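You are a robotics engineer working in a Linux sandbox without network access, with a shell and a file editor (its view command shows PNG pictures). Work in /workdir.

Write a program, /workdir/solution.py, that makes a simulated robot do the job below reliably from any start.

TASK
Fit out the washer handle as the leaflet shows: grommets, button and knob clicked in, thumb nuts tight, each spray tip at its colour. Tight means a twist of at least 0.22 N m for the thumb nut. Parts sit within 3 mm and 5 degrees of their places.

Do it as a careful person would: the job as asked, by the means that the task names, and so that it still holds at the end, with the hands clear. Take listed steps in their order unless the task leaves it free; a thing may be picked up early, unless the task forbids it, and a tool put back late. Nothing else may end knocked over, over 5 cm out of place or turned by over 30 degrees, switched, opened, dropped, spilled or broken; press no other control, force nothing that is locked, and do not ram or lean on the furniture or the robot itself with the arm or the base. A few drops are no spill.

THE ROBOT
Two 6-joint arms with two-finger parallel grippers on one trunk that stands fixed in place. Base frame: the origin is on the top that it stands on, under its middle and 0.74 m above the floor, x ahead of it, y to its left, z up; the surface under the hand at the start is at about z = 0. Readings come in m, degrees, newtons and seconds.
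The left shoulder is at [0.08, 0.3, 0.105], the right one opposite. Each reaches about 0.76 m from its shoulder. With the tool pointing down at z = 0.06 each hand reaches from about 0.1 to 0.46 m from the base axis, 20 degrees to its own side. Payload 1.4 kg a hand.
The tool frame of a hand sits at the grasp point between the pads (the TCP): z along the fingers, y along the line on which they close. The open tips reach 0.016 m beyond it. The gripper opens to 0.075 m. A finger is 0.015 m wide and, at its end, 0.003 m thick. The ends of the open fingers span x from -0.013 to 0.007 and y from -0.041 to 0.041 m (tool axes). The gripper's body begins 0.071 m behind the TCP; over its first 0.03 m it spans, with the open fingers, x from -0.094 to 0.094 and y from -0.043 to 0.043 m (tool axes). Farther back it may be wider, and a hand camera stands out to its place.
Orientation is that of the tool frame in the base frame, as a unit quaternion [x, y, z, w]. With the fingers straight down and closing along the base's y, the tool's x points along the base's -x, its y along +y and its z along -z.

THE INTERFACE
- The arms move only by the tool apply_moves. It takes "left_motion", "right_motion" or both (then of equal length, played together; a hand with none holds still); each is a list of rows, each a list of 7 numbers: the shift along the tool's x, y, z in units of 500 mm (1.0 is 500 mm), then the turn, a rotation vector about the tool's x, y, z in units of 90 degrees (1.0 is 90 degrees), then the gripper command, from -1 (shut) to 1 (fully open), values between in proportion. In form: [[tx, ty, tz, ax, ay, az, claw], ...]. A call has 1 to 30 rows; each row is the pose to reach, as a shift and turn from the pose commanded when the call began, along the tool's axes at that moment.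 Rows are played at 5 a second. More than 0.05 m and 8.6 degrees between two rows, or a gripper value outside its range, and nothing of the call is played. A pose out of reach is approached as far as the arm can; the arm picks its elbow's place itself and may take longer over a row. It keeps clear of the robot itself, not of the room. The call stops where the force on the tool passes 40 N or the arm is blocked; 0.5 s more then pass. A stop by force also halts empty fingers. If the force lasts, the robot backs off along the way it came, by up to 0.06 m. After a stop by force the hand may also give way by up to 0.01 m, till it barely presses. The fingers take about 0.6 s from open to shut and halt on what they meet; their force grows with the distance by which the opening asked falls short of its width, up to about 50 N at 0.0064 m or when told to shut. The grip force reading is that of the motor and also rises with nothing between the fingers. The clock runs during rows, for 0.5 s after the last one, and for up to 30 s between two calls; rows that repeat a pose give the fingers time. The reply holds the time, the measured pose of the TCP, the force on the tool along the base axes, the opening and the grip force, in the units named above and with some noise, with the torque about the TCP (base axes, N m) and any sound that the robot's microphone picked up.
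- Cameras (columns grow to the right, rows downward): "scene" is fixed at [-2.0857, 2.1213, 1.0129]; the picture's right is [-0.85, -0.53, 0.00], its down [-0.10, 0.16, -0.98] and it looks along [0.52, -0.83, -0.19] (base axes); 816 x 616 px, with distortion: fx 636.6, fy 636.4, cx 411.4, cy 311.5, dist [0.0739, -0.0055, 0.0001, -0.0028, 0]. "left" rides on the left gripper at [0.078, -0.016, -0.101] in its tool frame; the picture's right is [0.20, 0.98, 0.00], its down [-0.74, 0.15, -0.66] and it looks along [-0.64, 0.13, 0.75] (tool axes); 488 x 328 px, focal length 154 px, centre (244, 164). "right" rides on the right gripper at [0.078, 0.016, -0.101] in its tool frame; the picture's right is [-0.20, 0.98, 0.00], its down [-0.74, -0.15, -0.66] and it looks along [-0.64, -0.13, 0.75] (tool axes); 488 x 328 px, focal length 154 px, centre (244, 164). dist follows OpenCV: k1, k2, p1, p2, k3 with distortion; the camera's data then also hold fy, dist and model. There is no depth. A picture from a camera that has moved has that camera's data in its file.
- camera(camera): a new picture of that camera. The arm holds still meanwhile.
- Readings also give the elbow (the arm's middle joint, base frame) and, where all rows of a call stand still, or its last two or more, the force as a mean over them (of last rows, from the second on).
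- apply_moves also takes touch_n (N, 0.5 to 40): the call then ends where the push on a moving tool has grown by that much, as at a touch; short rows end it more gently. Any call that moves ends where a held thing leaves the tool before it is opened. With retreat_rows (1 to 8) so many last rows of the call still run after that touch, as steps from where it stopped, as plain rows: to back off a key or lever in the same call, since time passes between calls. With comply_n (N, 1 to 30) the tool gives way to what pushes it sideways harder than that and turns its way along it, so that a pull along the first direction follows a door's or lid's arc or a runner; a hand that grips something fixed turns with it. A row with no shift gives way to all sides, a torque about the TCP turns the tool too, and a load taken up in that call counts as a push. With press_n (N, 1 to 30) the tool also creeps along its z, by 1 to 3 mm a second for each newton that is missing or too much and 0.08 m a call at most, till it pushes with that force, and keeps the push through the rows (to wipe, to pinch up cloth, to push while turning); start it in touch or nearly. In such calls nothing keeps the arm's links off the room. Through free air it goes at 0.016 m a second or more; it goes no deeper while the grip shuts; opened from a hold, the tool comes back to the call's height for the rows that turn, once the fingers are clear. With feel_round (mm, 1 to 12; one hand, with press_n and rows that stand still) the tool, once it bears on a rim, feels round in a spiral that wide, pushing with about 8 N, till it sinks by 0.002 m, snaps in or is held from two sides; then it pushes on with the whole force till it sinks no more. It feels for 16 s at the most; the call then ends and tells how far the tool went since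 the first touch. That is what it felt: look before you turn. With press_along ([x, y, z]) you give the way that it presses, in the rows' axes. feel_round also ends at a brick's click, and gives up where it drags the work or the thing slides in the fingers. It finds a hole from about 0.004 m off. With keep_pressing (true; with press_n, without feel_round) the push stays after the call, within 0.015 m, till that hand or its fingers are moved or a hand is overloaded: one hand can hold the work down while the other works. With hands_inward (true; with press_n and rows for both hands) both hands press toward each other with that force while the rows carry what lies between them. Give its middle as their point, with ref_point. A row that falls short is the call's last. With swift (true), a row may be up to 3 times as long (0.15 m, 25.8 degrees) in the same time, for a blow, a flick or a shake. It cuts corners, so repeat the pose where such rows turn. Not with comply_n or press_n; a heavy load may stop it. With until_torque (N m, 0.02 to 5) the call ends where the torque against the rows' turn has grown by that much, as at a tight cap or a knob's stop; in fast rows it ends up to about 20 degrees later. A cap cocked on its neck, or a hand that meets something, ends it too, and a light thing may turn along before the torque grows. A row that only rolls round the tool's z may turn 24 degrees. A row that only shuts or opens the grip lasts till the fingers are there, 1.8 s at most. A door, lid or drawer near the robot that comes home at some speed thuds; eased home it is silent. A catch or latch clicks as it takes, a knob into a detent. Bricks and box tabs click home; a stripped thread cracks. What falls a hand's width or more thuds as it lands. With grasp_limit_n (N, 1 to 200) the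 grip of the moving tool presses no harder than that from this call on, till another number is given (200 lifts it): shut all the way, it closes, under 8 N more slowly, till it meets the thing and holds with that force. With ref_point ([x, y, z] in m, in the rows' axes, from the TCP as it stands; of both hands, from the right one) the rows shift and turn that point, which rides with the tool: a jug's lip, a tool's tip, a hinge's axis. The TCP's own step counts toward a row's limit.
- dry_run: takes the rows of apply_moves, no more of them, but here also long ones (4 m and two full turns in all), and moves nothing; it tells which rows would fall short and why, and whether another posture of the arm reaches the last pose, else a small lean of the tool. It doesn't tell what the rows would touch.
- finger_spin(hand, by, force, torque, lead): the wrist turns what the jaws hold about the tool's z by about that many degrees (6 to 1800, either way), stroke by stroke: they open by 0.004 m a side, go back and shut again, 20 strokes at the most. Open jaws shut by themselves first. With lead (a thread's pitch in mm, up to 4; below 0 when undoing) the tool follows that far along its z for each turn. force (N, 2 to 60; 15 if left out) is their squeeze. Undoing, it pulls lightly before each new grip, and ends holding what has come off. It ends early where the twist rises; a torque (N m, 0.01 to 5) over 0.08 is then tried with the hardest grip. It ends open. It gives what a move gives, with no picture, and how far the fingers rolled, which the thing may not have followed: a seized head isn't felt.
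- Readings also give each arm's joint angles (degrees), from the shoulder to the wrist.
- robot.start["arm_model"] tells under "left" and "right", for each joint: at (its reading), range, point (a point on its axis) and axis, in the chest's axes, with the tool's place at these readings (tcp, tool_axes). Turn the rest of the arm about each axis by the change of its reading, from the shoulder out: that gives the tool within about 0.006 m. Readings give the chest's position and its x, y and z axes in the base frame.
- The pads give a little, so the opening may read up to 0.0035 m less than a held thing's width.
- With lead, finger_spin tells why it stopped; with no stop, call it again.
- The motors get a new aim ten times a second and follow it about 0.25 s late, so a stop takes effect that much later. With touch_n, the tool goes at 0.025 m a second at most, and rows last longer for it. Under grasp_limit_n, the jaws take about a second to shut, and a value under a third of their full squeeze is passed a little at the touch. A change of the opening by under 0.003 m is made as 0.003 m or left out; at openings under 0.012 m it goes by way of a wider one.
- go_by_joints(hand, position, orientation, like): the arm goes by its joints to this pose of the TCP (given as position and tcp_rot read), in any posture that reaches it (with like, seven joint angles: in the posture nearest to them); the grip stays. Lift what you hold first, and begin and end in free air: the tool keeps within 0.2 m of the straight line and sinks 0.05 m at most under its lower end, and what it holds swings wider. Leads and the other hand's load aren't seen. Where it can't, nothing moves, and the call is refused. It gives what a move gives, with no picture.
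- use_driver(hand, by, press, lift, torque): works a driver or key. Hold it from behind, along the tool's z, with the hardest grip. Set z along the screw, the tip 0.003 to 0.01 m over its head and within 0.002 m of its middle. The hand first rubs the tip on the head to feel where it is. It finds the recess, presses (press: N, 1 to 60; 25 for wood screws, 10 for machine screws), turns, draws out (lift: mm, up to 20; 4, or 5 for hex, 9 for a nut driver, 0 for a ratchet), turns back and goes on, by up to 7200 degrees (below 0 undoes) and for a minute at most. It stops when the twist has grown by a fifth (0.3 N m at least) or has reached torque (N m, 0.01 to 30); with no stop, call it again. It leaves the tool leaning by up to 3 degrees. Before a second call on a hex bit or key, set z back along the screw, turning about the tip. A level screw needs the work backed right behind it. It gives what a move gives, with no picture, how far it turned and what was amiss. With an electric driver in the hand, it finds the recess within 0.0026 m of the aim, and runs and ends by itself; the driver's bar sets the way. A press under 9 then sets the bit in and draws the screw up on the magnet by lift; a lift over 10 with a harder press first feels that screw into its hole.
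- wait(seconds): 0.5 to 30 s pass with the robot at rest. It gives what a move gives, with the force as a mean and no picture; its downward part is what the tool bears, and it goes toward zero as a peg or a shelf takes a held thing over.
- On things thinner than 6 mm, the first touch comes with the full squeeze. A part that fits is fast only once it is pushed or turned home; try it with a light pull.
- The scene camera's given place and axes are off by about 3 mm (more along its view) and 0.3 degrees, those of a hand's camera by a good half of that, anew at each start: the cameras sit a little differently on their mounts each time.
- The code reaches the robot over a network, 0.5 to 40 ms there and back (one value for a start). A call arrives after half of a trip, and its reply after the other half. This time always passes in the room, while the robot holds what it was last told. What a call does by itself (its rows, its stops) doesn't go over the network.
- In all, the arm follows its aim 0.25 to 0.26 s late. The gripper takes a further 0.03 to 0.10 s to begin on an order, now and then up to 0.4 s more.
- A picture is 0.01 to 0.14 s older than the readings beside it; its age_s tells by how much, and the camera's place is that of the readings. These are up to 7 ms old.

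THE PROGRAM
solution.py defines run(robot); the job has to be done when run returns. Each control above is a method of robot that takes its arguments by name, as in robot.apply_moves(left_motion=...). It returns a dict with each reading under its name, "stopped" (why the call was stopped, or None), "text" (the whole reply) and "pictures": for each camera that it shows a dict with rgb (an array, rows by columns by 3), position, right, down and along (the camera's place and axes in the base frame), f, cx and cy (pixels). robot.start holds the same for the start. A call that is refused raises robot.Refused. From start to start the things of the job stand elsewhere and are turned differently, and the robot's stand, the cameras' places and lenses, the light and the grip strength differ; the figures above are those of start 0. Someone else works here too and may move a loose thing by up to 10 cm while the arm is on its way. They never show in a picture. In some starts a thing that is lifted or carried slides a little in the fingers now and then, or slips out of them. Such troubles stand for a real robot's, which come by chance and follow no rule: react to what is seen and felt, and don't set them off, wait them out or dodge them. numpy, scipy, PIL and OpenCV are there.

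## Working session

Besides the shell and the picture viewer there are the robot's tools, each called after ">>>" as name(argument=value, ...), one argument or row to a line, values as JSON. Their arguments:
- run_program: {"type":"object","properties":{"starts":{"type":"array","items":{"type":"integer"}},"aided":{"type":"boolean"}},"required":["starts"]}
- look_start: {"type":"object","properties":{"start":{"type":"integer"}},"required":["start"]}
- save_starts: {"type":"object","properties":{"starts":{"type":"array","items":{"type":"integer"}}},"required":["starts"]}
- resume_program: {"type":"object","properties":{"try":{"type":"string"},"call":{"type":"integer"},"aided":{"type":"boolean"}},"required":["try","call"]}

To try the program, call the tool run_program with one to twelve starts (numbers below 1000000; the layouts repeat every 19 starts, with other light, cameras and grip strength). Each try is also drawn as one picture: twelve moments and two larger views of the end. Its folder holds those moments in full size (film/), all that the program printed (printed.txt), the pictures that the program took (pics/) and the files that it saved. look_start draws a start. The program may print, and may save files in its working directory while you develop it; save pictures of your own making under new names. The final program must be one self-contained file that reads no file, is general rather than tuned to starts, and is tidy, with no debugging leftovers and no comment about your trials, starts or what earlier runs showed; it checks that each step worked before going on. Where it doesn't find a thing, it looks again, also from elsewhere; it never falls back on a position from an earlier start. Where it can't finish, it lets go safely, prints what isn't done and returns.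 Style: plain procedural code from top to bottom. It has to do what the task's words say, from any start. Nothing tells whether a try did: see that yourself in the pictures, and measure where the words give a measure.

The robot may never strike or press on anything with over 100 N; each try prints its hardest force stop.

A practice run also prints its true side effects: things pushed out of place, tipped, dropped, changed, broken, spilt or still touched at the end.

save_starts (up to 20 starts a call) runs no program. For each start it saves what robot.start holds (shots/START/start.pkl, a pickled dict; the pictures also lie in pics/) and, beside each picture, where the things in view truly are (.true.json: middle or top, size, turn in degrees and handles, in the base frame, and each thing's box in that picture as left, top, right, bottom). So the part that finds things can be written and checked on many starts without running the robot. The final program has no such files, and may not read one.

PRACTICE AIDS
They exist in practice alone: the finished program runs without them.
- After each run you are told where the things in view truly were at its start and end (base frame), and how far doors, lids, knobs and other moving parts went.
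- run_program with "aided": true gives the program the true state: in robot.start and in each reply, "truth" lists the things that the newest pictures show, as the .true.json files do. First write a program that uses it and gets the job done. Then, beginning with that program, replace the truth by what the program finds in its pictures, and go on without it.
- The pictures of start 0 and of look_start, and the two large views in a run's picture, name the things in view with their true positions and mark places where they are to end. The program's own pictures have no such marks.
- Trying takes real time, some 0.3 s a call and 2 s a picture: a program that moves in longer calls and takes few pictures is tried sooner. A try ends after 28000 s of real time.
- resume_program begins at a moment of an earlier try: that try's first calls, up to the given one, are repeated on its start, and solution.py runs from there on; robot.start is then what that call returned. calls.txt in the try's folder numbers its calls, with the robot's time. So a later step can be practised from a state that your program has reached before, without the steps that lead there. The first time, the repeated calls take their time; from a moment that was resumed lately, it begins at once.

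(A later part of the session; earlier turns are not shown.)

```bash
cd /workdir && ls && wc -l src/*.py
```

```text
__pycache__
dev
exp.sh
mont.py
pics
runs
shots
show_truth.py
solution.py
src
start0
   425 src/p1_core.py
   320 src/p2_scene.py
   336 src/p3_start.py
   124 src/p4_parts.py
   314 src/p5_find.py
   196 src/p6_plan.py
   424 src/p7_work.py
   149 src/p8_run.py
  2288 total
```

```bash
cd /workdir && cat src/p1_core.py
```

```text
"""Fit out the washer handle as its leaflet shows.

All places are in the work frame: its origin lies on the bench under the middle of the handle's panel,
x points from the robot to the handle's grip, z up. Each arm calibrates itself against the panel and
the board in every picture that its hand camera takes.
"""
import contextlib
import functools
import itertools
import re
from types import SimpleNamespace

import cv2
import numpy as np
from scipy.linalg import block_diag
from scipy.spatial import ConvexHull
from scipy.spatial.transform import Rotation

cv2.setNumThreads(1)
DEG = np.pi / 180
UP = np.array([0.0, 0.0, 1.0])


class Record(SimpleNamespace):
    """Named values. A record equals only itself."""
    __eq__, __hash__ = object.__eq__, object.__hash__


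job = Record()

# ---------------------------------------------------------------- geometry


def rot_x(a):
    c, s = np.cos(a), np.sin(a)
    return np.array([[1, 0, 0], [0, c, -s], [0, s, c]])


def rot_y(a):
    c, s = np.cos(a), np.sin(a)
    return np.array([[c, 0, s], [0, 1, 0], [-s, 0, c]])


def rot_z(a):
    c, s = np.cos(a), np.sin(a)
    return np.array([[c, -s, 0], [s, c, 0], [0, 0, 1]])


def turn(vector):
    return cv2.Rodrigues(np.asarray(vector, float))[0]


def turn_of(matrix):
    return Rotation.from_matrix(matrix).as_rotvec()


def norm(v):
    return np.sqrt(np.sum(np.square(v), axis=-1))


def unit(v):
    return v / (norm(v)[..., None] + 1e-12)


def cross(a, b):
    a, b = np.asarray(a), np.asarray(b)
    return a[..., [1, 2, 0]] * b[..., [2, 0, 1]] - a[..., [2, 0, 1]] * b[..., [1, 2, 0]]


def wrap(a):
    return (a + np.pi) % (2 * np.pi) - np.pi


def frame(position, rotation=None):
    T = np.eye(4)
    T[:3, 3] = position
    if rotation is not None:
        T[:3, :3] = rotation
    return T


def inverse(T):
    return frame(-T[:3, :3].T @ T[:3, 3], T[:3, :3].T)


def apply(T, points):
    return np.asarray(points, float) @ T[:3, :3].T + T[:3, 3]


def shifted(T, shift):
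    return frame(T[:3, 3] + shift, T[:3, :3])


def nudged(T, step):
    """T shifted by step[:3] and turned about its own origin by step[3:], both in the outer frame."""
    return frame(T[:3, 3] + step[:3], turn(step[3:]) @ T[:3, :3])


def step_between(A, B):
    return np.r_[B[:3, 3] - A[:3, 3], turn_of(B[:3, :3] @ A[:3, :3].T)]


def aligning(a, b):
    """The shortest turn that takes direction a to direction b."""
    axis = cross(a, b)
    if norm(axis) < 1e-9:
        axis = cross(a, [0.6, 0.64, 0.48]) * 1e-9
    return turn(unit(axis * 1e6) * np.arctan2(norm(cross(a, b)), np.dot(a, b)))


FINGERS_DOWN = np.diag([-1.0, 1.0, -1.0])


def tool_axes(heading, pitch=0.0, roll=0.0):
    """Fingers down, the camera facing the heading; with a pitch the fingertips point ahead."""
    return rot_z(heading) @ rot_y(-pitch) @ rot_x(roll) @ FINGERS_DOWN


# ---------------------------------------------------------------- the arms' kinematics

UPPER_ARM, FOREARM, WRIST_LINK = 0.264, np.array([0.245, 0.0, 0.06]), 0.074
HAND_LINK = np.array([-0.044, 0.0, -0.1663])
JOINT_LOW = np.array([-145, -86, -66, -176, -86, -116]) * DEG
JOINT_HIGH = np.array([145, 116, 83.5, -3.5, 86, 116]) * DEG
STIFFNESS = np.array([80.0, 80.0, 80.0, 10.0, 10.0, 10.0])
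FRICTION = np.array([0.28, 0.45, 0.8, 0.7, 0.66, 0.63]) * DEG
LOAD_FRICTION = np.array([0, 0.078, 0, 0, 0, 0]) * DEG
BACKLASH = np.array([0.12, 0.04, 0.0, 0.03, 0.08, 0.08]) * DEG
LINK_WEIGHT = np.array([0.0, 1.4, 1.0, 0.45, 0.4, 0.6]) * 9.81

# An arm's calibration: base shift and turn, joint zeros, camera shift and turn, and sag per N m.
BASE, ZEROS, MOUNT, SAG = slice(0, 6), slice(6, 12), slice(12, 18), slice(18, 24)
MODEL_MEAN = np.r_[np.zeros(18), np.array([0, 0.045, 0.12, 0.6, 1.2, 0]) * DEG]
MODEL_SPREAD = np.r_[0.3, 0.3, 0.008, np.array([0.25, 0.3, 10, 0.3, 0.7, 1.0, 2.5, 1.5, 2.5]) * DEG,
                     [0.0016] * 3, [0.15 * DEG] * 3, np.array([0.001, 0.03, 0.1, 0.5, 1.0, 0.001]) * DEG]


def chain(side, q):
    """The joints' points and axes and the tool's pose in the robot's base frame."""
    R0 = rot_z(q[0])
    R1, R2, R3 = R0 @ rot_y(q[1]), R0 @ rot_y(q[1] + q[2]), R0 @ rot_y(q[1] + q[2] + q[3])
    R5 = R3 @ rot_x(q[4]) @ rot_z(q[5])
    foot = np.array([0.06, 0.3 * side, 0.105])
    shoulder = foot + 0.02 * R0[:, 0]
    elbow = shoulder + UPPER_ARM * R1[:, 2]
    wrist = elbow + R2 @ FOREARM
    hand = wrist - WRIST_LINK * R3[:, 2]
    points = np.array([foot, shoulder, elbow, wrist, hand, hand])
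    axes = np.array([UP, R0[:, 1], R0[:, 1], R0[:, 1], R3[:, 0], R5[:, 2]])
    return points, axes, frame(hand + R5 @ HAND_LINK, R5 @ FINGERS_DOWN)


def solve_joints(side, T):
    """The joint angles for tool poses (..., 4, 4) in the base frame; NaN where out of reach."""
    R = T[..., :3, :3] @ FINGERS_DOWN
    w = T[..., :3, 3] - R @ HAND_LINK - [0.06, 0.3 * side, 0.105]
    q0 = np.arctan2(w[..., 1], w[..., 0])
    c, s = np.cos(q0)[..., None], np.sin(q0)[..., None]
    ahead, across = c * R[..., 0, :] + s * R[..., 1, :], c * R[..., 1, :] - s * R[..., 0, :]
    pitch = np.arctan2(ahead[..., 2], R[..., 2, 2])
    x = norm(w[..., :2]) - 0.02 + WRIST_LINK * np.sin(pitch)
    z = w[..., 2] + WRIST_LINK * np.cos(pitch)
    a, b, d = UPPER_ARM, norm(FOREARM), np.hypot(x, z)
    with np.errstate(invalid="ignore"):
        q1 = np.arctan2(x, z) - np.arccos((a * a + d * d - b * b) / (2 * a * d))
        q2 = np.pi - np.arccos((a * a + b * b - d * d) / (2 * a * b)) - np.arctan2(FOREARM[0], FOREARM[2])
    q4 = np.arcsin(np.clip(-across[..., 2], -1, 1))
    return np.stack([q0, q1, q2, pitch - q1 - q2, q4, np.arctan2(across[..., 0], across[..., 1])], -1)


def weight_torque(side, q):
    points, axes, tool = chain(side, q)
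    middles = np.vstack([(points[:5] + points[1:]) / 2, apply(tool, [-0.04, 0, -0.1])])
    weight = np.cumsum(LINK_WEIGHT[::-1])[::-1]
    moment = np.cumsum((middles * LINK_WEIGHT[:, None])[::-1], 0)[::-1] - points * weight[:, None]
    return np.sum(cross(moment, -UP) * axes, 1)


def base_frame(model):
    return frame(model[:3], turn(model[3:6]))


def true_chain(arm, q, lag, model=None, torque=None):
    """As chain, but for the calibrated arm and in the work frame."""
    model = arm.model if model is None else model
    torque = weight_torque(arm.side, q) if torque is None else torque
    points, axes, tool = chain(arm.side, q + model[ZEROS] + model[SAG] * torque - lag)
    base = base_frame(model)
    return apply(base, points), axes @ base[:3, :3].T, base @ tool


def tool_pose(arm):
    """Where the tool is now: by the calibrated joints, corrected by the last picture."""
    return arm.fix @ true_chain(arm, arm.q, arm.lag)[2]


def rough_joints(arm, T):
    torque = np.array([0, 6.0, 5.0, 0.2, 0, 0])
    return solve_joints(arm.side, inverse(base_frame(arm.model)) @ T) - arm.model[ZEROS] - arm.model[SAG] * torque


def joints_for(arm, T):
    q = solve_joints(arm.side, inverse(arm.fix @ base_frame(arm.model)) @ T) - arm.model[ZEROS]
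    return q - arm.model[SAG] * weight_torque(arm.side, q)


def joint_room(q):
    """The least distance of any joint from its limit; negative where the pose is out of reach."""
    return np.nan_to_num(np.minimum(q - JOINT_LOW, JOINT_HIGH - q).min(-1), nan=-1.0)


def jacobian(arm, q, point):
    points, axes, _ = true_chain(arm, q, 0.0)
    return np.vstack([cross(axes, point - points).T, axes.T])


def camera_mount(arm, model=None):
    return nudged(arm.mount, (arm.model if model is None else model)[MOUNT])


def camera_model(arm, q, lag, torque, model):
    """The hand camera's pose and how it changes with each number of the calibration."""
    points, axes, tool = true_chain(arm, q, lag, model, torque)
    camera = tool @ camera_mount(arm, model)
    eye = camera[:3, 3]
    J = np.zeros((6, 24))
    J[:, BASE] = np.eye(6)
    J[:3, 3:6] = cross(np.eye(3), eye - model[:3]).T
    J[:, ZEROS] = np.vstack([cross(axes, eye - points).T, axes.T])
    J[:3, 12:15] = J[3:, 15:18] = tool[:3, :3]
    J[:, SAG] = J[:, ZEROS] * torque
    return camera, J


def calibrate(arm, rounds=1):
    """Fit the arm's calibration to all camera poses that its pictures have given."""
    for _ in range(rounds):
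        H = np.diag(arm.spread ** -2.0)
        g = H @ (arm.mean - arm.model)
        for seen, weight in arm.finger_sightings:
            H[MOUNT, MOUNT] += weight
            g[MOUNT] += weight @ (seen - arm.model[MOUNT])
        for q, lag, torque, seen, weight in arm.sightings:
            camera, J = camera_model(arm, q, lag, torque, arm.model)
            miss = step_between(camera, seen)
            if rounds == 1:
                weight = weight / max(1.0, miss @ weight @ miss / 15)
            H += J.T @ weight @ J
            g += J.T @ weight @ miss
        arm.doubt = np.linalg.inv(H)
        arm.model = arm.model + arm.doubt @ g


# ---------------------------------------------------------------- moving

OPEN_WIDTH = 0.075


def take_readings(reply):
    for arm in job.arms:
        j, s = np.array(reply[arm.name + "_joint angles"]), arm.side
        q = np.array([-s * j[0], j[1], j[3] - 90, j[4] - 90, s * (j[5] - 90), s * j[6]]) * DEG
        points, axes, tool = chain(s, q)
        J = cross(axes, tool[:3, 3] - points).T
        q += np.linalg.solve(J.T @ J + 0.02 * np.eye(6), J.T @ (reply[arm.name + "_position"] - tool[:3, 3]))
        if arm.q is not None:
            arm.lag = np.clip(arm.lag + q - arm.q, -BACKLASH, BACKLASH)
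        arm.q = q
        arm.width = reply[arm.name + "_gripper_width"]
    job.reply = reply
    job.heard += re.findall(r"\w+", " ".join(re.findall(r"heard: (.*)", reply["text"])))
    return reply


def anchor(arm):
    """Command the pose that the arm stands in, so that the commanded pose is known again."""
    aim = np.clip(arm.q, JOINT_LOW, JOINT_HIGH)
    T = chain(arm.side, aim)[2]
    with contextlib.suppress(job.robot.Refused):
        take_readings(job.robot.go_by_joints(hand=arm.name, position=T[:3, 3].tolist(),
                                             orientation=Rotation.from_matrix(T[:3, :3]).as_quat().tolist(),
                                             like=list(job.reply[arm.name + "_joint angles"])))
        arm.aim = aim
    arm.anchored, arm.calls = True, 0


def small_steps(side, a, b):
    """Joint aims from a to b, each within a row's limits of the one before."""
    for count in itertools.count(1):
        aims = [a + (b - a) * k / count for k in range(count + 1)]
        poses = [chain(side, aim)[2] for aim in aims]
        steps = np.array([step_between(A, B) for A, B in zip(poses, poses[1:])])
        if norm(steps[:, :3]).max() < 0.048 and norm(steps[:, 3:]).max() < 8.2 * DEG:
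            return aims[1:]


def play(arm, aims, width=None):
    """Send joint aims as rows. Gives whether all of them were played."""
    if width is not None:
        arm.claw = float(np.clip(2 * width / OPEN_WIDTH - 1, -1, 1))
    if np.isnan(aims).any():
        return False
    if not arm.anchored:
        anchor(arm)
    aims = [arm.aim, *np.clip(aims, JOINT_LOW - DEG, JOINT_HIGH + DEG)]
    fine = [aim for a, b in zip(aims, aims[1:]) for aim in small_steps(arm.side, a, b)]
    for first in range(0, len(fine), 20):
        start = inverse(chain(arm.side, arm.aim)[2])
        poses = [start @ chain(arm.side, aim)[2] for aim in fine[first:first + 20]]
        rows = [np.r_[T[:3, 3] / 0.5, turn_of(T[:3, :3]) / (np.pi / 2), arm.claw].tolist() for T in poses]
        reply = take_readings(job.robot.apply_moves(**{arm.name + "_motion": rows}))
        note(*["STOP " + line[:150] for line in reply["text"].split("\n") if "out of reach" in line or line.startswith("stopped")])
        if arm.held and ("left the tool" in str(reply["stopped"]) or arm.width < 0.004):
            arm.held.last, arm.held = tool_pose(arm)[:3, 3], None
        if reply["stopped"] or "out of reach" in reply["text"]:
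            arm.aim, arm.anchored = arm.q.copy(), False
            return False
        arm.aim, arm.calls = fine[first:first + 20][-1], arm.calls + 1
    return True


def friction_of(arm, q):
    """By how much each joint's aim has to lead it before it moves."""
    return FRICTION + LOAD_FRICTION * np.abs(weight_torque(arm.side, q))


def with_friction(arm, path):
    """Aims that lead each joint by its friction, so that the joints themselves follow the path."""
    aims, last, friction = [], arm.q, friction_of(arm, path[-1])
    lead, lag = np.zeros(6), arm.lag
    for q in path:
        moving = np.abs(q - last) > 0.1 * DEG
        lead = np.where(moving, np.sign(q - last) * friction, lead)
        lag = np.where(moving, np.sign(q - last) * BACKLASH, lag)
        last = np.where(moving, q, last)
        aims.append(q + lead + lag)
    return aims


def line(A, B, stride):
    step = step_between(A, B)
    count = int(max(norm(step[:3]) / stride, norm(step[3:]) / (6.5 * DEG))) + 1
    return [nudged(A, step * (k + 1) / count) for k in range(count)]


def follow(arm, poses):
    path = [q for q in (joints_for(arm, T) for T in poses) if not np.isnan(q).any()]
    if not path:
        return False
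    aims = with_friction(arm, path)
    return play(arm, aims + aims[-1:]) and len(path) == len(poses)


def move_straight(arm, goal, stride=0.02):
    return follow(arm, line(tool_pose(arm), goal, stride))


def approach(arm, goal):
    """Go straight to just over a pose, slowing down on the way."""
    goal = shifted(goal, 0.0015 * UP)
    way = step_between(goal, tool_pose(arm))
    return follow(arm, [nudged(goal, way * left) for left in (0.65, 0.38, 0.2, 0.08, 0)])


def set_grip(arm, width):
    return play(arm, [arm.aim] * 2, width)


def adjust(arm, change):
    """Turn some joints by small angles, taking up their friction and backlash first. The others stay stuck."""
    way, lead, friction = np.sign(change), arm.aim - arm.q, friction_of(arm, arm.q)
    lead = way * np.clip(lead * way, 0.9 * friction, [1.7, 1.7, 1.7, 3, 3, 3] * friction)
    aim = arm.q + np.where(change != 0, change + lead + way * BACKLASH - arm.lag, 0)
    return play(arm, [aim, aim])


def touchdown(arm, point, height):
    """The joints and the tool's pose once the shoulder alone has brought a point of the tool to a height."""
    q = arm.q.copy()
    for _ in range(4):
        pose = arm.fix @ true_chain(arm, q, arm.lag)[2]
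        q[1] += (height - apply(pose, point)[2]) / jacobian(arm, q, apply(pose, point))[2, 1]
    return q, pose


def over(arm, goal, gap):
    """The joints from which the shoulder alone lowers the tool by the gap, into the goal pose."""
    q = joints_for(arm, goal)
    return q + np.eye(6)[1] * gap / jacobian(arm, np.nan_to_num(q), goal[:3, 3])[2, 1]


def settle(arm, goal, point=(0, 0, 0), gap=0.0, across=0.0012, height=0.0012, lean=2.5 * DEG, yaw=0.0, tries=6):
    """Bring a point of the tool to its place in the goal pose, or the gap above it on the shoulder's arc.

    The big joints stick and slip by millimetres, so the wrist does the last of it. Gives how far it is off.
    """
    target = apply(goal, point)
    for attempt in range(tries + 1):
        rise = apply(tool_pose(arm), point)[2] - target[2] - gap
        q, pose = touchdown(arm, point, target[2]) if gap else (arm.q, tool_pose(arm))
        miss, twist = (target - apply(pose, point))[:2], step_between(pose, goal)[3:]
        turned = 0 < yaw < abs(twist[2])
        change = np.zeros(6)
        if attempt == tries:
            break
        if norm(miss) > 0.006 or norm(twist) > lean and attempt < 2:
            change = np.nan_to_num(over(arm, goal, gap) + arm.lag - arm.q)
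            change[np.abs(change) < 0.15 * DEG] = 0
        elif abs(rise) > height and attempt < tries - 2:
            change[1] = -rise / jacobian(arm, arm.q, target)[2, 1]
        elif norm(miss) > across or turned:
            J = jacobian(arm, q, target)[[0, 1, 5], 3:] * [[1], [1], [0.1 if yaw else 0]] * [1, 1, turned]
            change[3:] = np.linalg.solve(J.T @ J + 1e-4 * np.eye(3), J.T @ np.r_[miss, 0.1 * twist[2]])
            change[np.abs(change) < 0.04 * DEG] = 0
        if not change.any() or not adjust(arm, np.clip(change, -5 * DEG, 5 * DEG)):
            break
    return norm(miss)


def pushing(arm, goal, force, point):
    """The aim at which the tool, held up in the goal pose, pushes down at a point with a force."""
    q = joints_for(arm, goal)
    give = (jacobian(arm, np.nan_to_num(q), point)[:3].T @ (-force * UP)) * (1.1 / STIFFNESS + arm.model[SAG])
    friction = friction_of(arm, arm.q)
    return q + give + np.clip(give, -friction, friction)
```

```bash
cd /workdir && cat src/p2_scene.py
```

```text
# ---------------------------------------------------------------- shapes and their edges


def box(x0, x1, y0, y1, z0, z1, paint=None, pose=None):
    return Record(kind="box", low=np.array([x0, y0, z0]), high=np.array([x1, y1, z1]), paint=paint, pose=pose)


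def drum(radius, z0, z1, paint=None, x=0.0, y=0.0, bore=0.0, pose=None):
    return Record(kind="drum", low=np.array([x - radius, y - radius, z0]), high=np.array([x + radius, y + radius, z1]),
                  at=np.array([x, y]), radius=radius, bore=bore, paint=paint, pose=pose)


def placed(solids, T):
    return [Record(**{**vars(solid), "pose": T if solid.pose is None else T @ solid.pose}) for solid in solids]


def distance_to(solid, points):
    """How far points lie outside a solid; negative inside it."""
    if solid.pose is not None:
        points = (points - solid.pose[:3, 3]) @ solid.pose[:3, :3]
    out = np.maximum(solid.low - points, points - solid.high)
    if solid.kind == "drum":
        out = np.stack([norm(points[..., :2] - solid.at) - solid.radius, out[..., 2]], -1)
    return norm(np.maximum(out, 0)) + np.minimum(out.max(-1), 0)


def segment(a, b, gap):
    """Points along an edge, each with the edge's direction."""
    a, b = np.array(a, float), np.array(b, float)
    count = max(1, int(norm(b - a) / gap))
    along = (np.arange(count)[:, None] + 0.5) / count
    return np.hstack([a + along * (b - a), np.tile(unit(b - a), (count, 1))])


def circle(x, y, z, radius, gap):
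    t = np.linspace(0, 2 * np.pi, max(8, int(6.3 * radius / gap)), endpoint=False)
    return np.c_[x + radius * np.cos(t), y + radius * np.sin(t), z + 0 * t, -np.sin(t), np.cos(t), 0 * t]


def rectangle(x0, x1, y0, y1, z, gap, inset=0.0):
    corners = np.array([[x0, y0, z], [x1, y0, z], [x1, y1, z], [x0, y1, z], [x0, y0, z]])
    return np.vstack([segment(a + unit(b - a) * inset, b - unit(b - a) * inset, gap)
                      for a, b in zip(corners, corners[1:])])


def with_contrast(edges, contrast=(0, 0, 0)):
    """Add how the colour changes from outside to inside an outline; zeros where that is not known."""
    return np.hstack([edges, np.tile(unit(np.array(contrast, float)), (len(edges), 1))])


def ray_spans(solid, starts, ways, shrink=0.0):
    """Where rays enter and leave a solid, in multiples of their ways; a miss enters after it leaves."""
    if solid.pose is not None:
        starts, ways = (starts - solid.pose[:3, 3]) @ solid.pose[:3, :3], ways @ solid.pose[:3, :3]
    ways = ways + 1e-12
    axes = slice(0, 3) if solid.kind == "box" else slice(2, 3)
    a = (solid.low[axes] + shrink - starts[..., axes]) / ways[..., axes]
    b = (solid.high[axes] - shrink - starts[..., axes]) / ways[..., axes]
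    enter, leave = np.minimum(a, b).max(-1), np.maximum(a, b).min(-1)
    if solid.kind == "box":
        return enter, leave
    x, y, dx, dy = starts[..., 0] - solid.at[0], starts[..., 1] - solid.at[1], ways[..., 0], ways[..., 1]
    dd, along, off = dx * dx + dy * dy, x * dx + y * dy, x * x + y * y
    square = along * along - dd * (off - (solid.radius - shrink) ** 2)
    root = np.sqrt(np.maximum(square, 0))
    enter = np.maximum((-along - root) / dd, enter)
    leave = np.where(square > 0, np.minimum((root - along) / dd, leave), enter - 1)
    if solid.bore:
        root = np.sqrt(np.maximum(along * along - dd * (off - (solid.bore + shrink) ** 2), 0))
        inner, outer = (-along - root) / dd, (root - along) / dd
        enter, leave = (np.where((enter > inner) & (enter < outer), outer, enter),
                        np.where((leave > inner) & (leave < outer), inner, leave))
    return enter, leave


def hidden(points, eye, solids, shrink=0.0002):
    covered = np.zeros(len(points), bool)
    for solid in solids:
        enter, leave = ray_spans(solid, points, eye - points, shrink)
        covered |= (leave > np.maximum(enter, 0)) & (enter < 1)
    return covered


# ---------------------------------------------------------------- the handle on its board

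BOARD_Z, RACK_Z, PANEL_Z = 0.012, 0.032, 0.0462
TIP_COLOURS = ["red", "yellow", "green", "white", "blue"]
TIP_HOLES = [np.array([0.06, 0.1 - 0.05 * k]) for k in range(5)]
BUTTON_HOLE, SPINDLE, CLEANER_HOLE = np.array([-0.04, 0.065]), np.array([-0.04, 0.0]), np.array([-0.04, -0.065])
STUD_X, PIN_X, STUD_Y = -0.06, -0.03, 0.145
RACK_HOLES = [np.array([-0.105 + 0.05 * k, -0.34]) for k in range(5)]
LABEL_X = 0.0334

BOARD = box(-0.14, 0.18, -0.43, 0.43, 0, BOARD_Z)
RACK = box(-0.125, 0.165, -0.355, -0.325, BOARD_Z, RACK_Z)
PANEL = box(-0.09, 0.09, -0.19, 0.19, PANEL_Z - 0.004, PANEL_Z)
TUBES = [box(-0.12, 0.15, s * 0.19 - 0.016, s * 0.19 + 0.016, BOARD_Z, 0.04) for s in (-1, 1)]
TUBES.append(box(0.133, 0.167, -0.19, 0.19, BOARD_Z, 0.04))
FIXTURE = [BOARD, RACK, PANEL] + TUBES
BENCH = box(-1, 1, -2, 2, -0.2, 0)
POSTS = [drum(0.003, PANEL_Z, PANEL_Z + height, x=x, y=y) for height, x, y in
         [(0.021, STUD_X, STUD_Y), (0.021, STUD_X, -STUD_Y), (0.009, PIN_X, STUD_Y), (0.009, PIN_X, -STUD_Y),
          (0.012, *SPINDLE)]]
# The leaflet and the washing behind the board.
BACKDROP = [box(0, 0.2, -0.22, 0.22, -0.1, 0.33, pose=frame([0.198, 0, 0], rot_y(36 * DEG))),
            box(0.205, 0.42, -0.51, -0.25, 0, 0.07), box(0.24, 0.42, -0.51, -0.25, 0, 0.145)]

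LABEL_COLOURS = np.array([(180, 35, 35), (220, 185, 30), (50, 140, 60), (200, 200, 200), (50, 80, 180)])
FIXTURE_EDGES = np.vstack(
    [with_contrast(rectangle(-0.09, 0.09, -0.19, 0.19, PANEL_Z, 0.008, 0.004), (-1, -1, -1)),
     with_contrast(circle(*BUTTON_HOLE, PANEL_Z, 0.0102, 0.003)),
     with_contrast(circle(*CLEANER_HOLE, PANEL_Z, 0.0033, 0.002), (-1, -1, -1)),
     with_contrast(rectangle(-0.137, 0.177, -0.427, 0.427, BOARD_Z, 0.012, 0.004), (0.5, 0.6, 1)),
     with_contrast(rectangle(-0.125, 0.165, -0.355, -0.325, RACK_Z, 0.008, 0.002))]
    + [with_contrast(circle(*hole, PANEL_Z, 0.0095, 0.004)) for hole in TIP_HOLES]
    + [with_contrast(circle(*hole, RACK_Z, 0.006, 0.004)) for hole in RACK_HOLES]
    + [with_contrast(rectangle(LABEL_X - 0.0079, LABEL_X + 0.0079, y - 0.0204, y + 0.0204, PANEL_Z + 0.0005,
                               0.003, 0.003), colour - 62) for (_, y), colour in zip(TIP_HOLES, LABEL_COLOURS)])

# ---------------------------------------------------------------- pictures

POSE_NOISE = np.diag(np.r_[[0.0006] * 3, [0.15 * DEG] * 3] ** 2)


def project(view, points):
    local = (points - view.pose[:3, 3]) @ view.pose[:3, :3]
    return local[..., :2] / np.maximum(local[..., 2:], 1e-3) * view.f + view.centre, local[..., 2]


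def sample(image, pixels, how=cv2.INTER_LINEAR):
    pixels = pixels.astype(np.float32)
    return cv2.remap(image, pixels[..., 0], pixels[..., 1], how)


def in_sight(view, pixels, depth):
    """Whether pixels lie in the picture and are not covered by the hand."""
    height, width = view.free.shape
    u, v = np.clip(pixels[..., 0], 0, width - 1), np.clip(pixels[..., 1], 0, height - 1)
    return (depth > 0.02) & view.free[np.rint(v).astype(int), np.rint(u).astype(int)]


def find_edges(view, edges, reach):
    """Search the picture across each model edge. Gives the edges found, their pixels, normals and weights."""
    pixels, depth = project(view, edges[:, :3])
    keep = np.flatnonzero(in_sight(view, pixels, depth))
    if not len(keep):
        return keep, np.zeros((0, 2)), np.zeros((0, 2)), np.zeros(0)
    pixels = pixels[keep]
    along = unit(project(view, edges[keep, :3] + 1e-4 * edges[keep, 3:6])[0] - pixels)
    normals = along[:, ::-1] * [1, -1]
    offsets = np.arange(-reach - 1, reach + 1.01, 0.5)
    grid = pixels[:, None] + offsets[:, None] * normals[:, None]
    profile = sum(sample(view.image, grid + k * along[:, None], cv2.INTER_CUBIC) for k in (-0.5, 0.5)) / 2
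    change, contrast, offsets = profile[:, 2:] - profile[:, :-2], edges[keep, None, 6:9], offsets[2:-2]
    slope = np.where(contrast.any(-1), np.maximum(np.sum(change * contrast, -1), 0), norm(change))
    left, mid, right = slope[:, :-2], slope[:, 1:-1], slope[:, 2:]
    score = np.where((mid >= left) & (mid >= right), np.sqrt(mid) * np.exp(-(offsets / reach) ** 2 * 0.6), 0)
    best = (np.arange(len(keep)), score.argmax(1))
    offset = offsets[best[1]] + 0.25 * (left - right)[best] / np.minimum((left - 2 * mid + right)[best], -1e-6)
    weights = np.where((score[best] > 0) & (mid[best] > 7), np.minimum(mid[best] / 22, 1), 0)
    return keep, pixels + normals * offset[:, None], normals, weights


def edge_misses(view, points, pixels, normals):
    """How far the found edges lie from the points, and how a shift of each point changes that."""
    at, depth = project(view, points)
    gradient = np.c_[normals * view.f, -np.sum(normals * (at - view.centre), 1)] / depth[:, None]
    return np.sum((pixels - at) * normals, 1), gradient @ view.pose[:3, :3].T


def fit_camera(view, start, doubt, reaches, edges=None):
    """Fit the camera's pose to the fixture's edges. Gives the fit's weight, its hits and their share."""
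    expected, prior = view.pose, np.linalg.inv(doubt)
    view.pose, eye = start, start[:3, 3]
    if edges is None:
        edges = FIXTURE_EDGES[norm(FIXTURE_EDGES[:, :3] - eye) < 0.5]
        edges = edges[~hidden(edges[:, :3], eye, FIXTURE + view.covers)]
    for reach in reaches:
        keep, pixels, normals, weights = find_edges(view, edges, reach)
        points = edges[keep, :3]
        if reach > 6:
            on_label = np.abs(points[:, 2] - PANEL_Z - 0.0005) < 1e-4
            weights = weights * edges[keep, 6:].any(1) * np.where(on_label, 0.3, 1)
        for _ in range(3):
            miss, gradient = edge_misses(view, points, pixels, normals)
            J = -np.hstack([gradient, cross(points - view.pose[:3, 3], gradient)])
            w = weights / (1 + (miss / (0.22 * reach)) ** 2) ** (2 if reach < 6 else 1) / (0.4 * min(reach, 6)) ** 2
            H = J.T @ (J * w[:, None])
            step = np.linalg.solve(H + prior, J.T @ (w * miss) + prior @ step_between(view.pose, expected))
            view.pose = nudged(view.pose, step)
    hits = np.sum((np.abs(miss) < 0.6) & (weights > 0))
    return H, hits, hits / max(len(keep), 1)


def snapshot(arm):
    """A picture of the arm's camera, placed where the calibration expects it."""
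    picture = job.robot.camera(camera=arm.name)["pictures"][arm.name]
    read = frame(picture["position"], np.c_[picture["right"], picture["down"], picture["along"]])
    q = solve_joints(arm.side, read @ inverse(arm.mount))
    if not np.isnan(q).any():
        arm.lag, arm.q = np.clip(arm.lag + q - arm.q, -BACKLASH, BACKLASH), q
    view = Record(arm=arm, image=picture["rgb"].astype(np.float32), f=picture["f"], q=arm.q, lag=arm.lag,
                  centre=np.array([picture["cx"], picture["cy"]]) - 0.5, width=arm.width,
                  torque=weight_torque(arm.side, arm.q), covers=[], free=free_of_hand(arm, arm.width), maps=None)
    expect_camera(view)
    for part in job.parts:
        if part.pose is not None:
            view.covers += placed(part.kind.solids, tool_pose(arm) @ arm.grip if part is arm.held else part.pose)
    return view


def expect_camera(view):
    view.pose, J = camera_model(view.arm, view.q, view.lag, view.torque, view.arm.model)
    view.doubt = J @ view.arm.doubt @ J.T + POSE_NOISE


def sighting(view, weight):
    return view.q, view.lag, view.torque, view.pose, weight @ np.linalg.inv(np.eye(6) + POSE_NOISE @ weight)


def learn_from(view, weight):
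    arm = view.arm
    arm.sightings.append(sighting(view, weight))
    if len(arm.sightings) > 60:
        del arm.sightings[job.random.integers(14, 44)]
    calibrate(arm, 3 if len(arm.sightings) < 6 else 1)


def look(arm, learn=True):
    """Take a picture, find the camera's pose in it and correct the arm's calibration by that."""
    view = snapshot(arm)
    expected = view.pose
    blur = np.sqrt(np.trace(view.doubt[:3, :3]) / 0.16 ** 2 + np.trace(view.doubt[3:, 3:])) * view.f
    reaches = [r for r in (14, 9, 6, 4) if r < 2.2 * blur] + [3, 2, 1.5]
    weight, hits, share = fit_camera(view, expected, view.doubt * 2, reaches)
    view.fitted = hits > 25 and share > 0.45
    note(*["UNFIT %d %.2f" % (hits, share)] * (not view.fitted))
    if not view.fitted:
        view.pose = expected
    elif learn:
        learn_from(view, weight)
    arm.fix = view.pose @ inverse(camera_model(arm, view.q, view.lag, view.torque, arm.model)[0])
    return view


def recalibrate(arm, views):
    """Fit the arm's first pictures again, now that its calibration tells well where to search."""
    sightings = []
    for view in views:
        expect_camera(view)
        expected = view.pose
        weight, hits, share = fit_camera(view, expected, view.doubt * 4, (4, 3, 2, 1.5))
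        view.fitted = hits > 25 and share > 0.45
        if view.fitted:
            sightings.append(sighting(view, weight))
        else:
            view.pose = expected
    arm.sightings, arm.fix = sightings or arm.sightings, np.eye(4)
    calibrate(arm)
    calibrate(arm)


def sight_fingers(view):
    """Learn from the open fingers' outline how the camera sits on the hand."""
    arm = view.arm
    own = Record(image=view.image, f=view.f, centre=view.centre, free=np.ones_like(view.free), pose=camera_mount(arm))
    edges = finger_edges(arm.side, view.width)
    weight, _, share = fit_camera(own, own.pose, np.diag(MODEL_SPREAD[MOUNT] ** 2), (4, 3, 2, 1.5), edges)
    if share > 0.75:
        arm.finger_sightings.append((step_between(arm.mount, own.pose), weight / 12))


def top_view(view, xs, ys, z):
    grid = np.stack(np.broadcast_arrays(xs[:, None], ys[None, :], z), -1)
    pixels, depth = project(view, grid)
    return np.where(in_sight(view, pixels, depth)[..., None], sample(view.image, pixels), np.float32(70))


def find_panel(arm):
    """Find the panel by its row of coloured labels, with no calibration to go by. Gives the view."""
    view = snapshot(arm)
    cell, expected, guesses = 0.003, view.pose, []
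    pattern = np.full((14, 92, 3), 62, np.float32)
    for k, colour in enumerate(LABEL_COLOURS[::-1]):
        left = round(39 + (k - 2) * 0.05 / cell)
        pattern[4:10, left:left + 14] = colour
    xs, ys = np.arange(-0.15, 0.25, cell), np.arange(-0.4, 0.4, cell)
    spread = np.array([0, 0, 0.008, 3 * DEG, 3 * DEG, 5 * DEG])
    for attempt in range(240):
        near = guesses[attempt % 4][1] if attempt >= 120 else expected
        view.pose = nudged(near, job.random.normal(size=6) * spread * (0.3 if attempt >= 120 else 1))
        match = cv2.matchTemplate(top_view(view, xs, ys, PANEL_Z), pattern, cv2.TM_CCOEFF_NORMED)
        _, score, _, (column, row) = cv2.minMaxLoc(np.nan_to_num(match))
        guesses.append((score, shifted(view.pose, [LABEL_X - xs[row] - 6.5 * cell, -ys[column] - 45.5 * cell, 0])))
        guesses.sort(key=lambda guess: -guess[0])
    fits, labels = [], frame([LABEL_X, 0, PANEL_Z])
    for k, tilt in enumerate(np.arange(-9, 9.1, 1.5) * DEG):
        view.pose, start = expected, labels @ frame([0, 0, 0], rot_y(tilt)) @ inverse(labels) @ guesses[k % 3][1]
        fits.append((*fit_camera(view, start, view.doubt, (20, 15, 10, 7, 5, 4, 3, 2, 1.5)[k % 2:]), view.pose))
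    weight, hits, share, view.pose = max(fits, key=lambda fit: fit[1])
    if guesses[0][0] < 0.5 or hits < 150 or share < 0.6:
        return None
    view.fitted = True
    learn_from(view, weight)
    calibrate(arm, 3)
    return view


def make_arm(name, side):
    right, along = unit(np.array([0.2028 * side, 0.9792, 0])), unit(np.array([-0.643, 0.1332 * side, 0.7541]))
    right = unit(right - along * (right @ along))
    mean = MODEL_MEAN.copy()
    mean[:2] = [-0.3, -0.1]
    return Record(name=name, side=side, q=None, aim=None, lag=np.zeros(6), claw=1.0, anchored=False, calls=0,
                  parked=False, fix=np.eye(4), mean=mean, model=mean.copy(), spread=MODEL_SPREAD.copy(),
                  doubt=np.diag(MODEL_SPREAD ** 2), sightings=[], finger_sightings=[], held=None, grip=None,
                  failures=[], white=None,
                  mount=frame([0.078, -0.0161 * side, -0.1013], np.c_[right, cross(along, right), along]))
```

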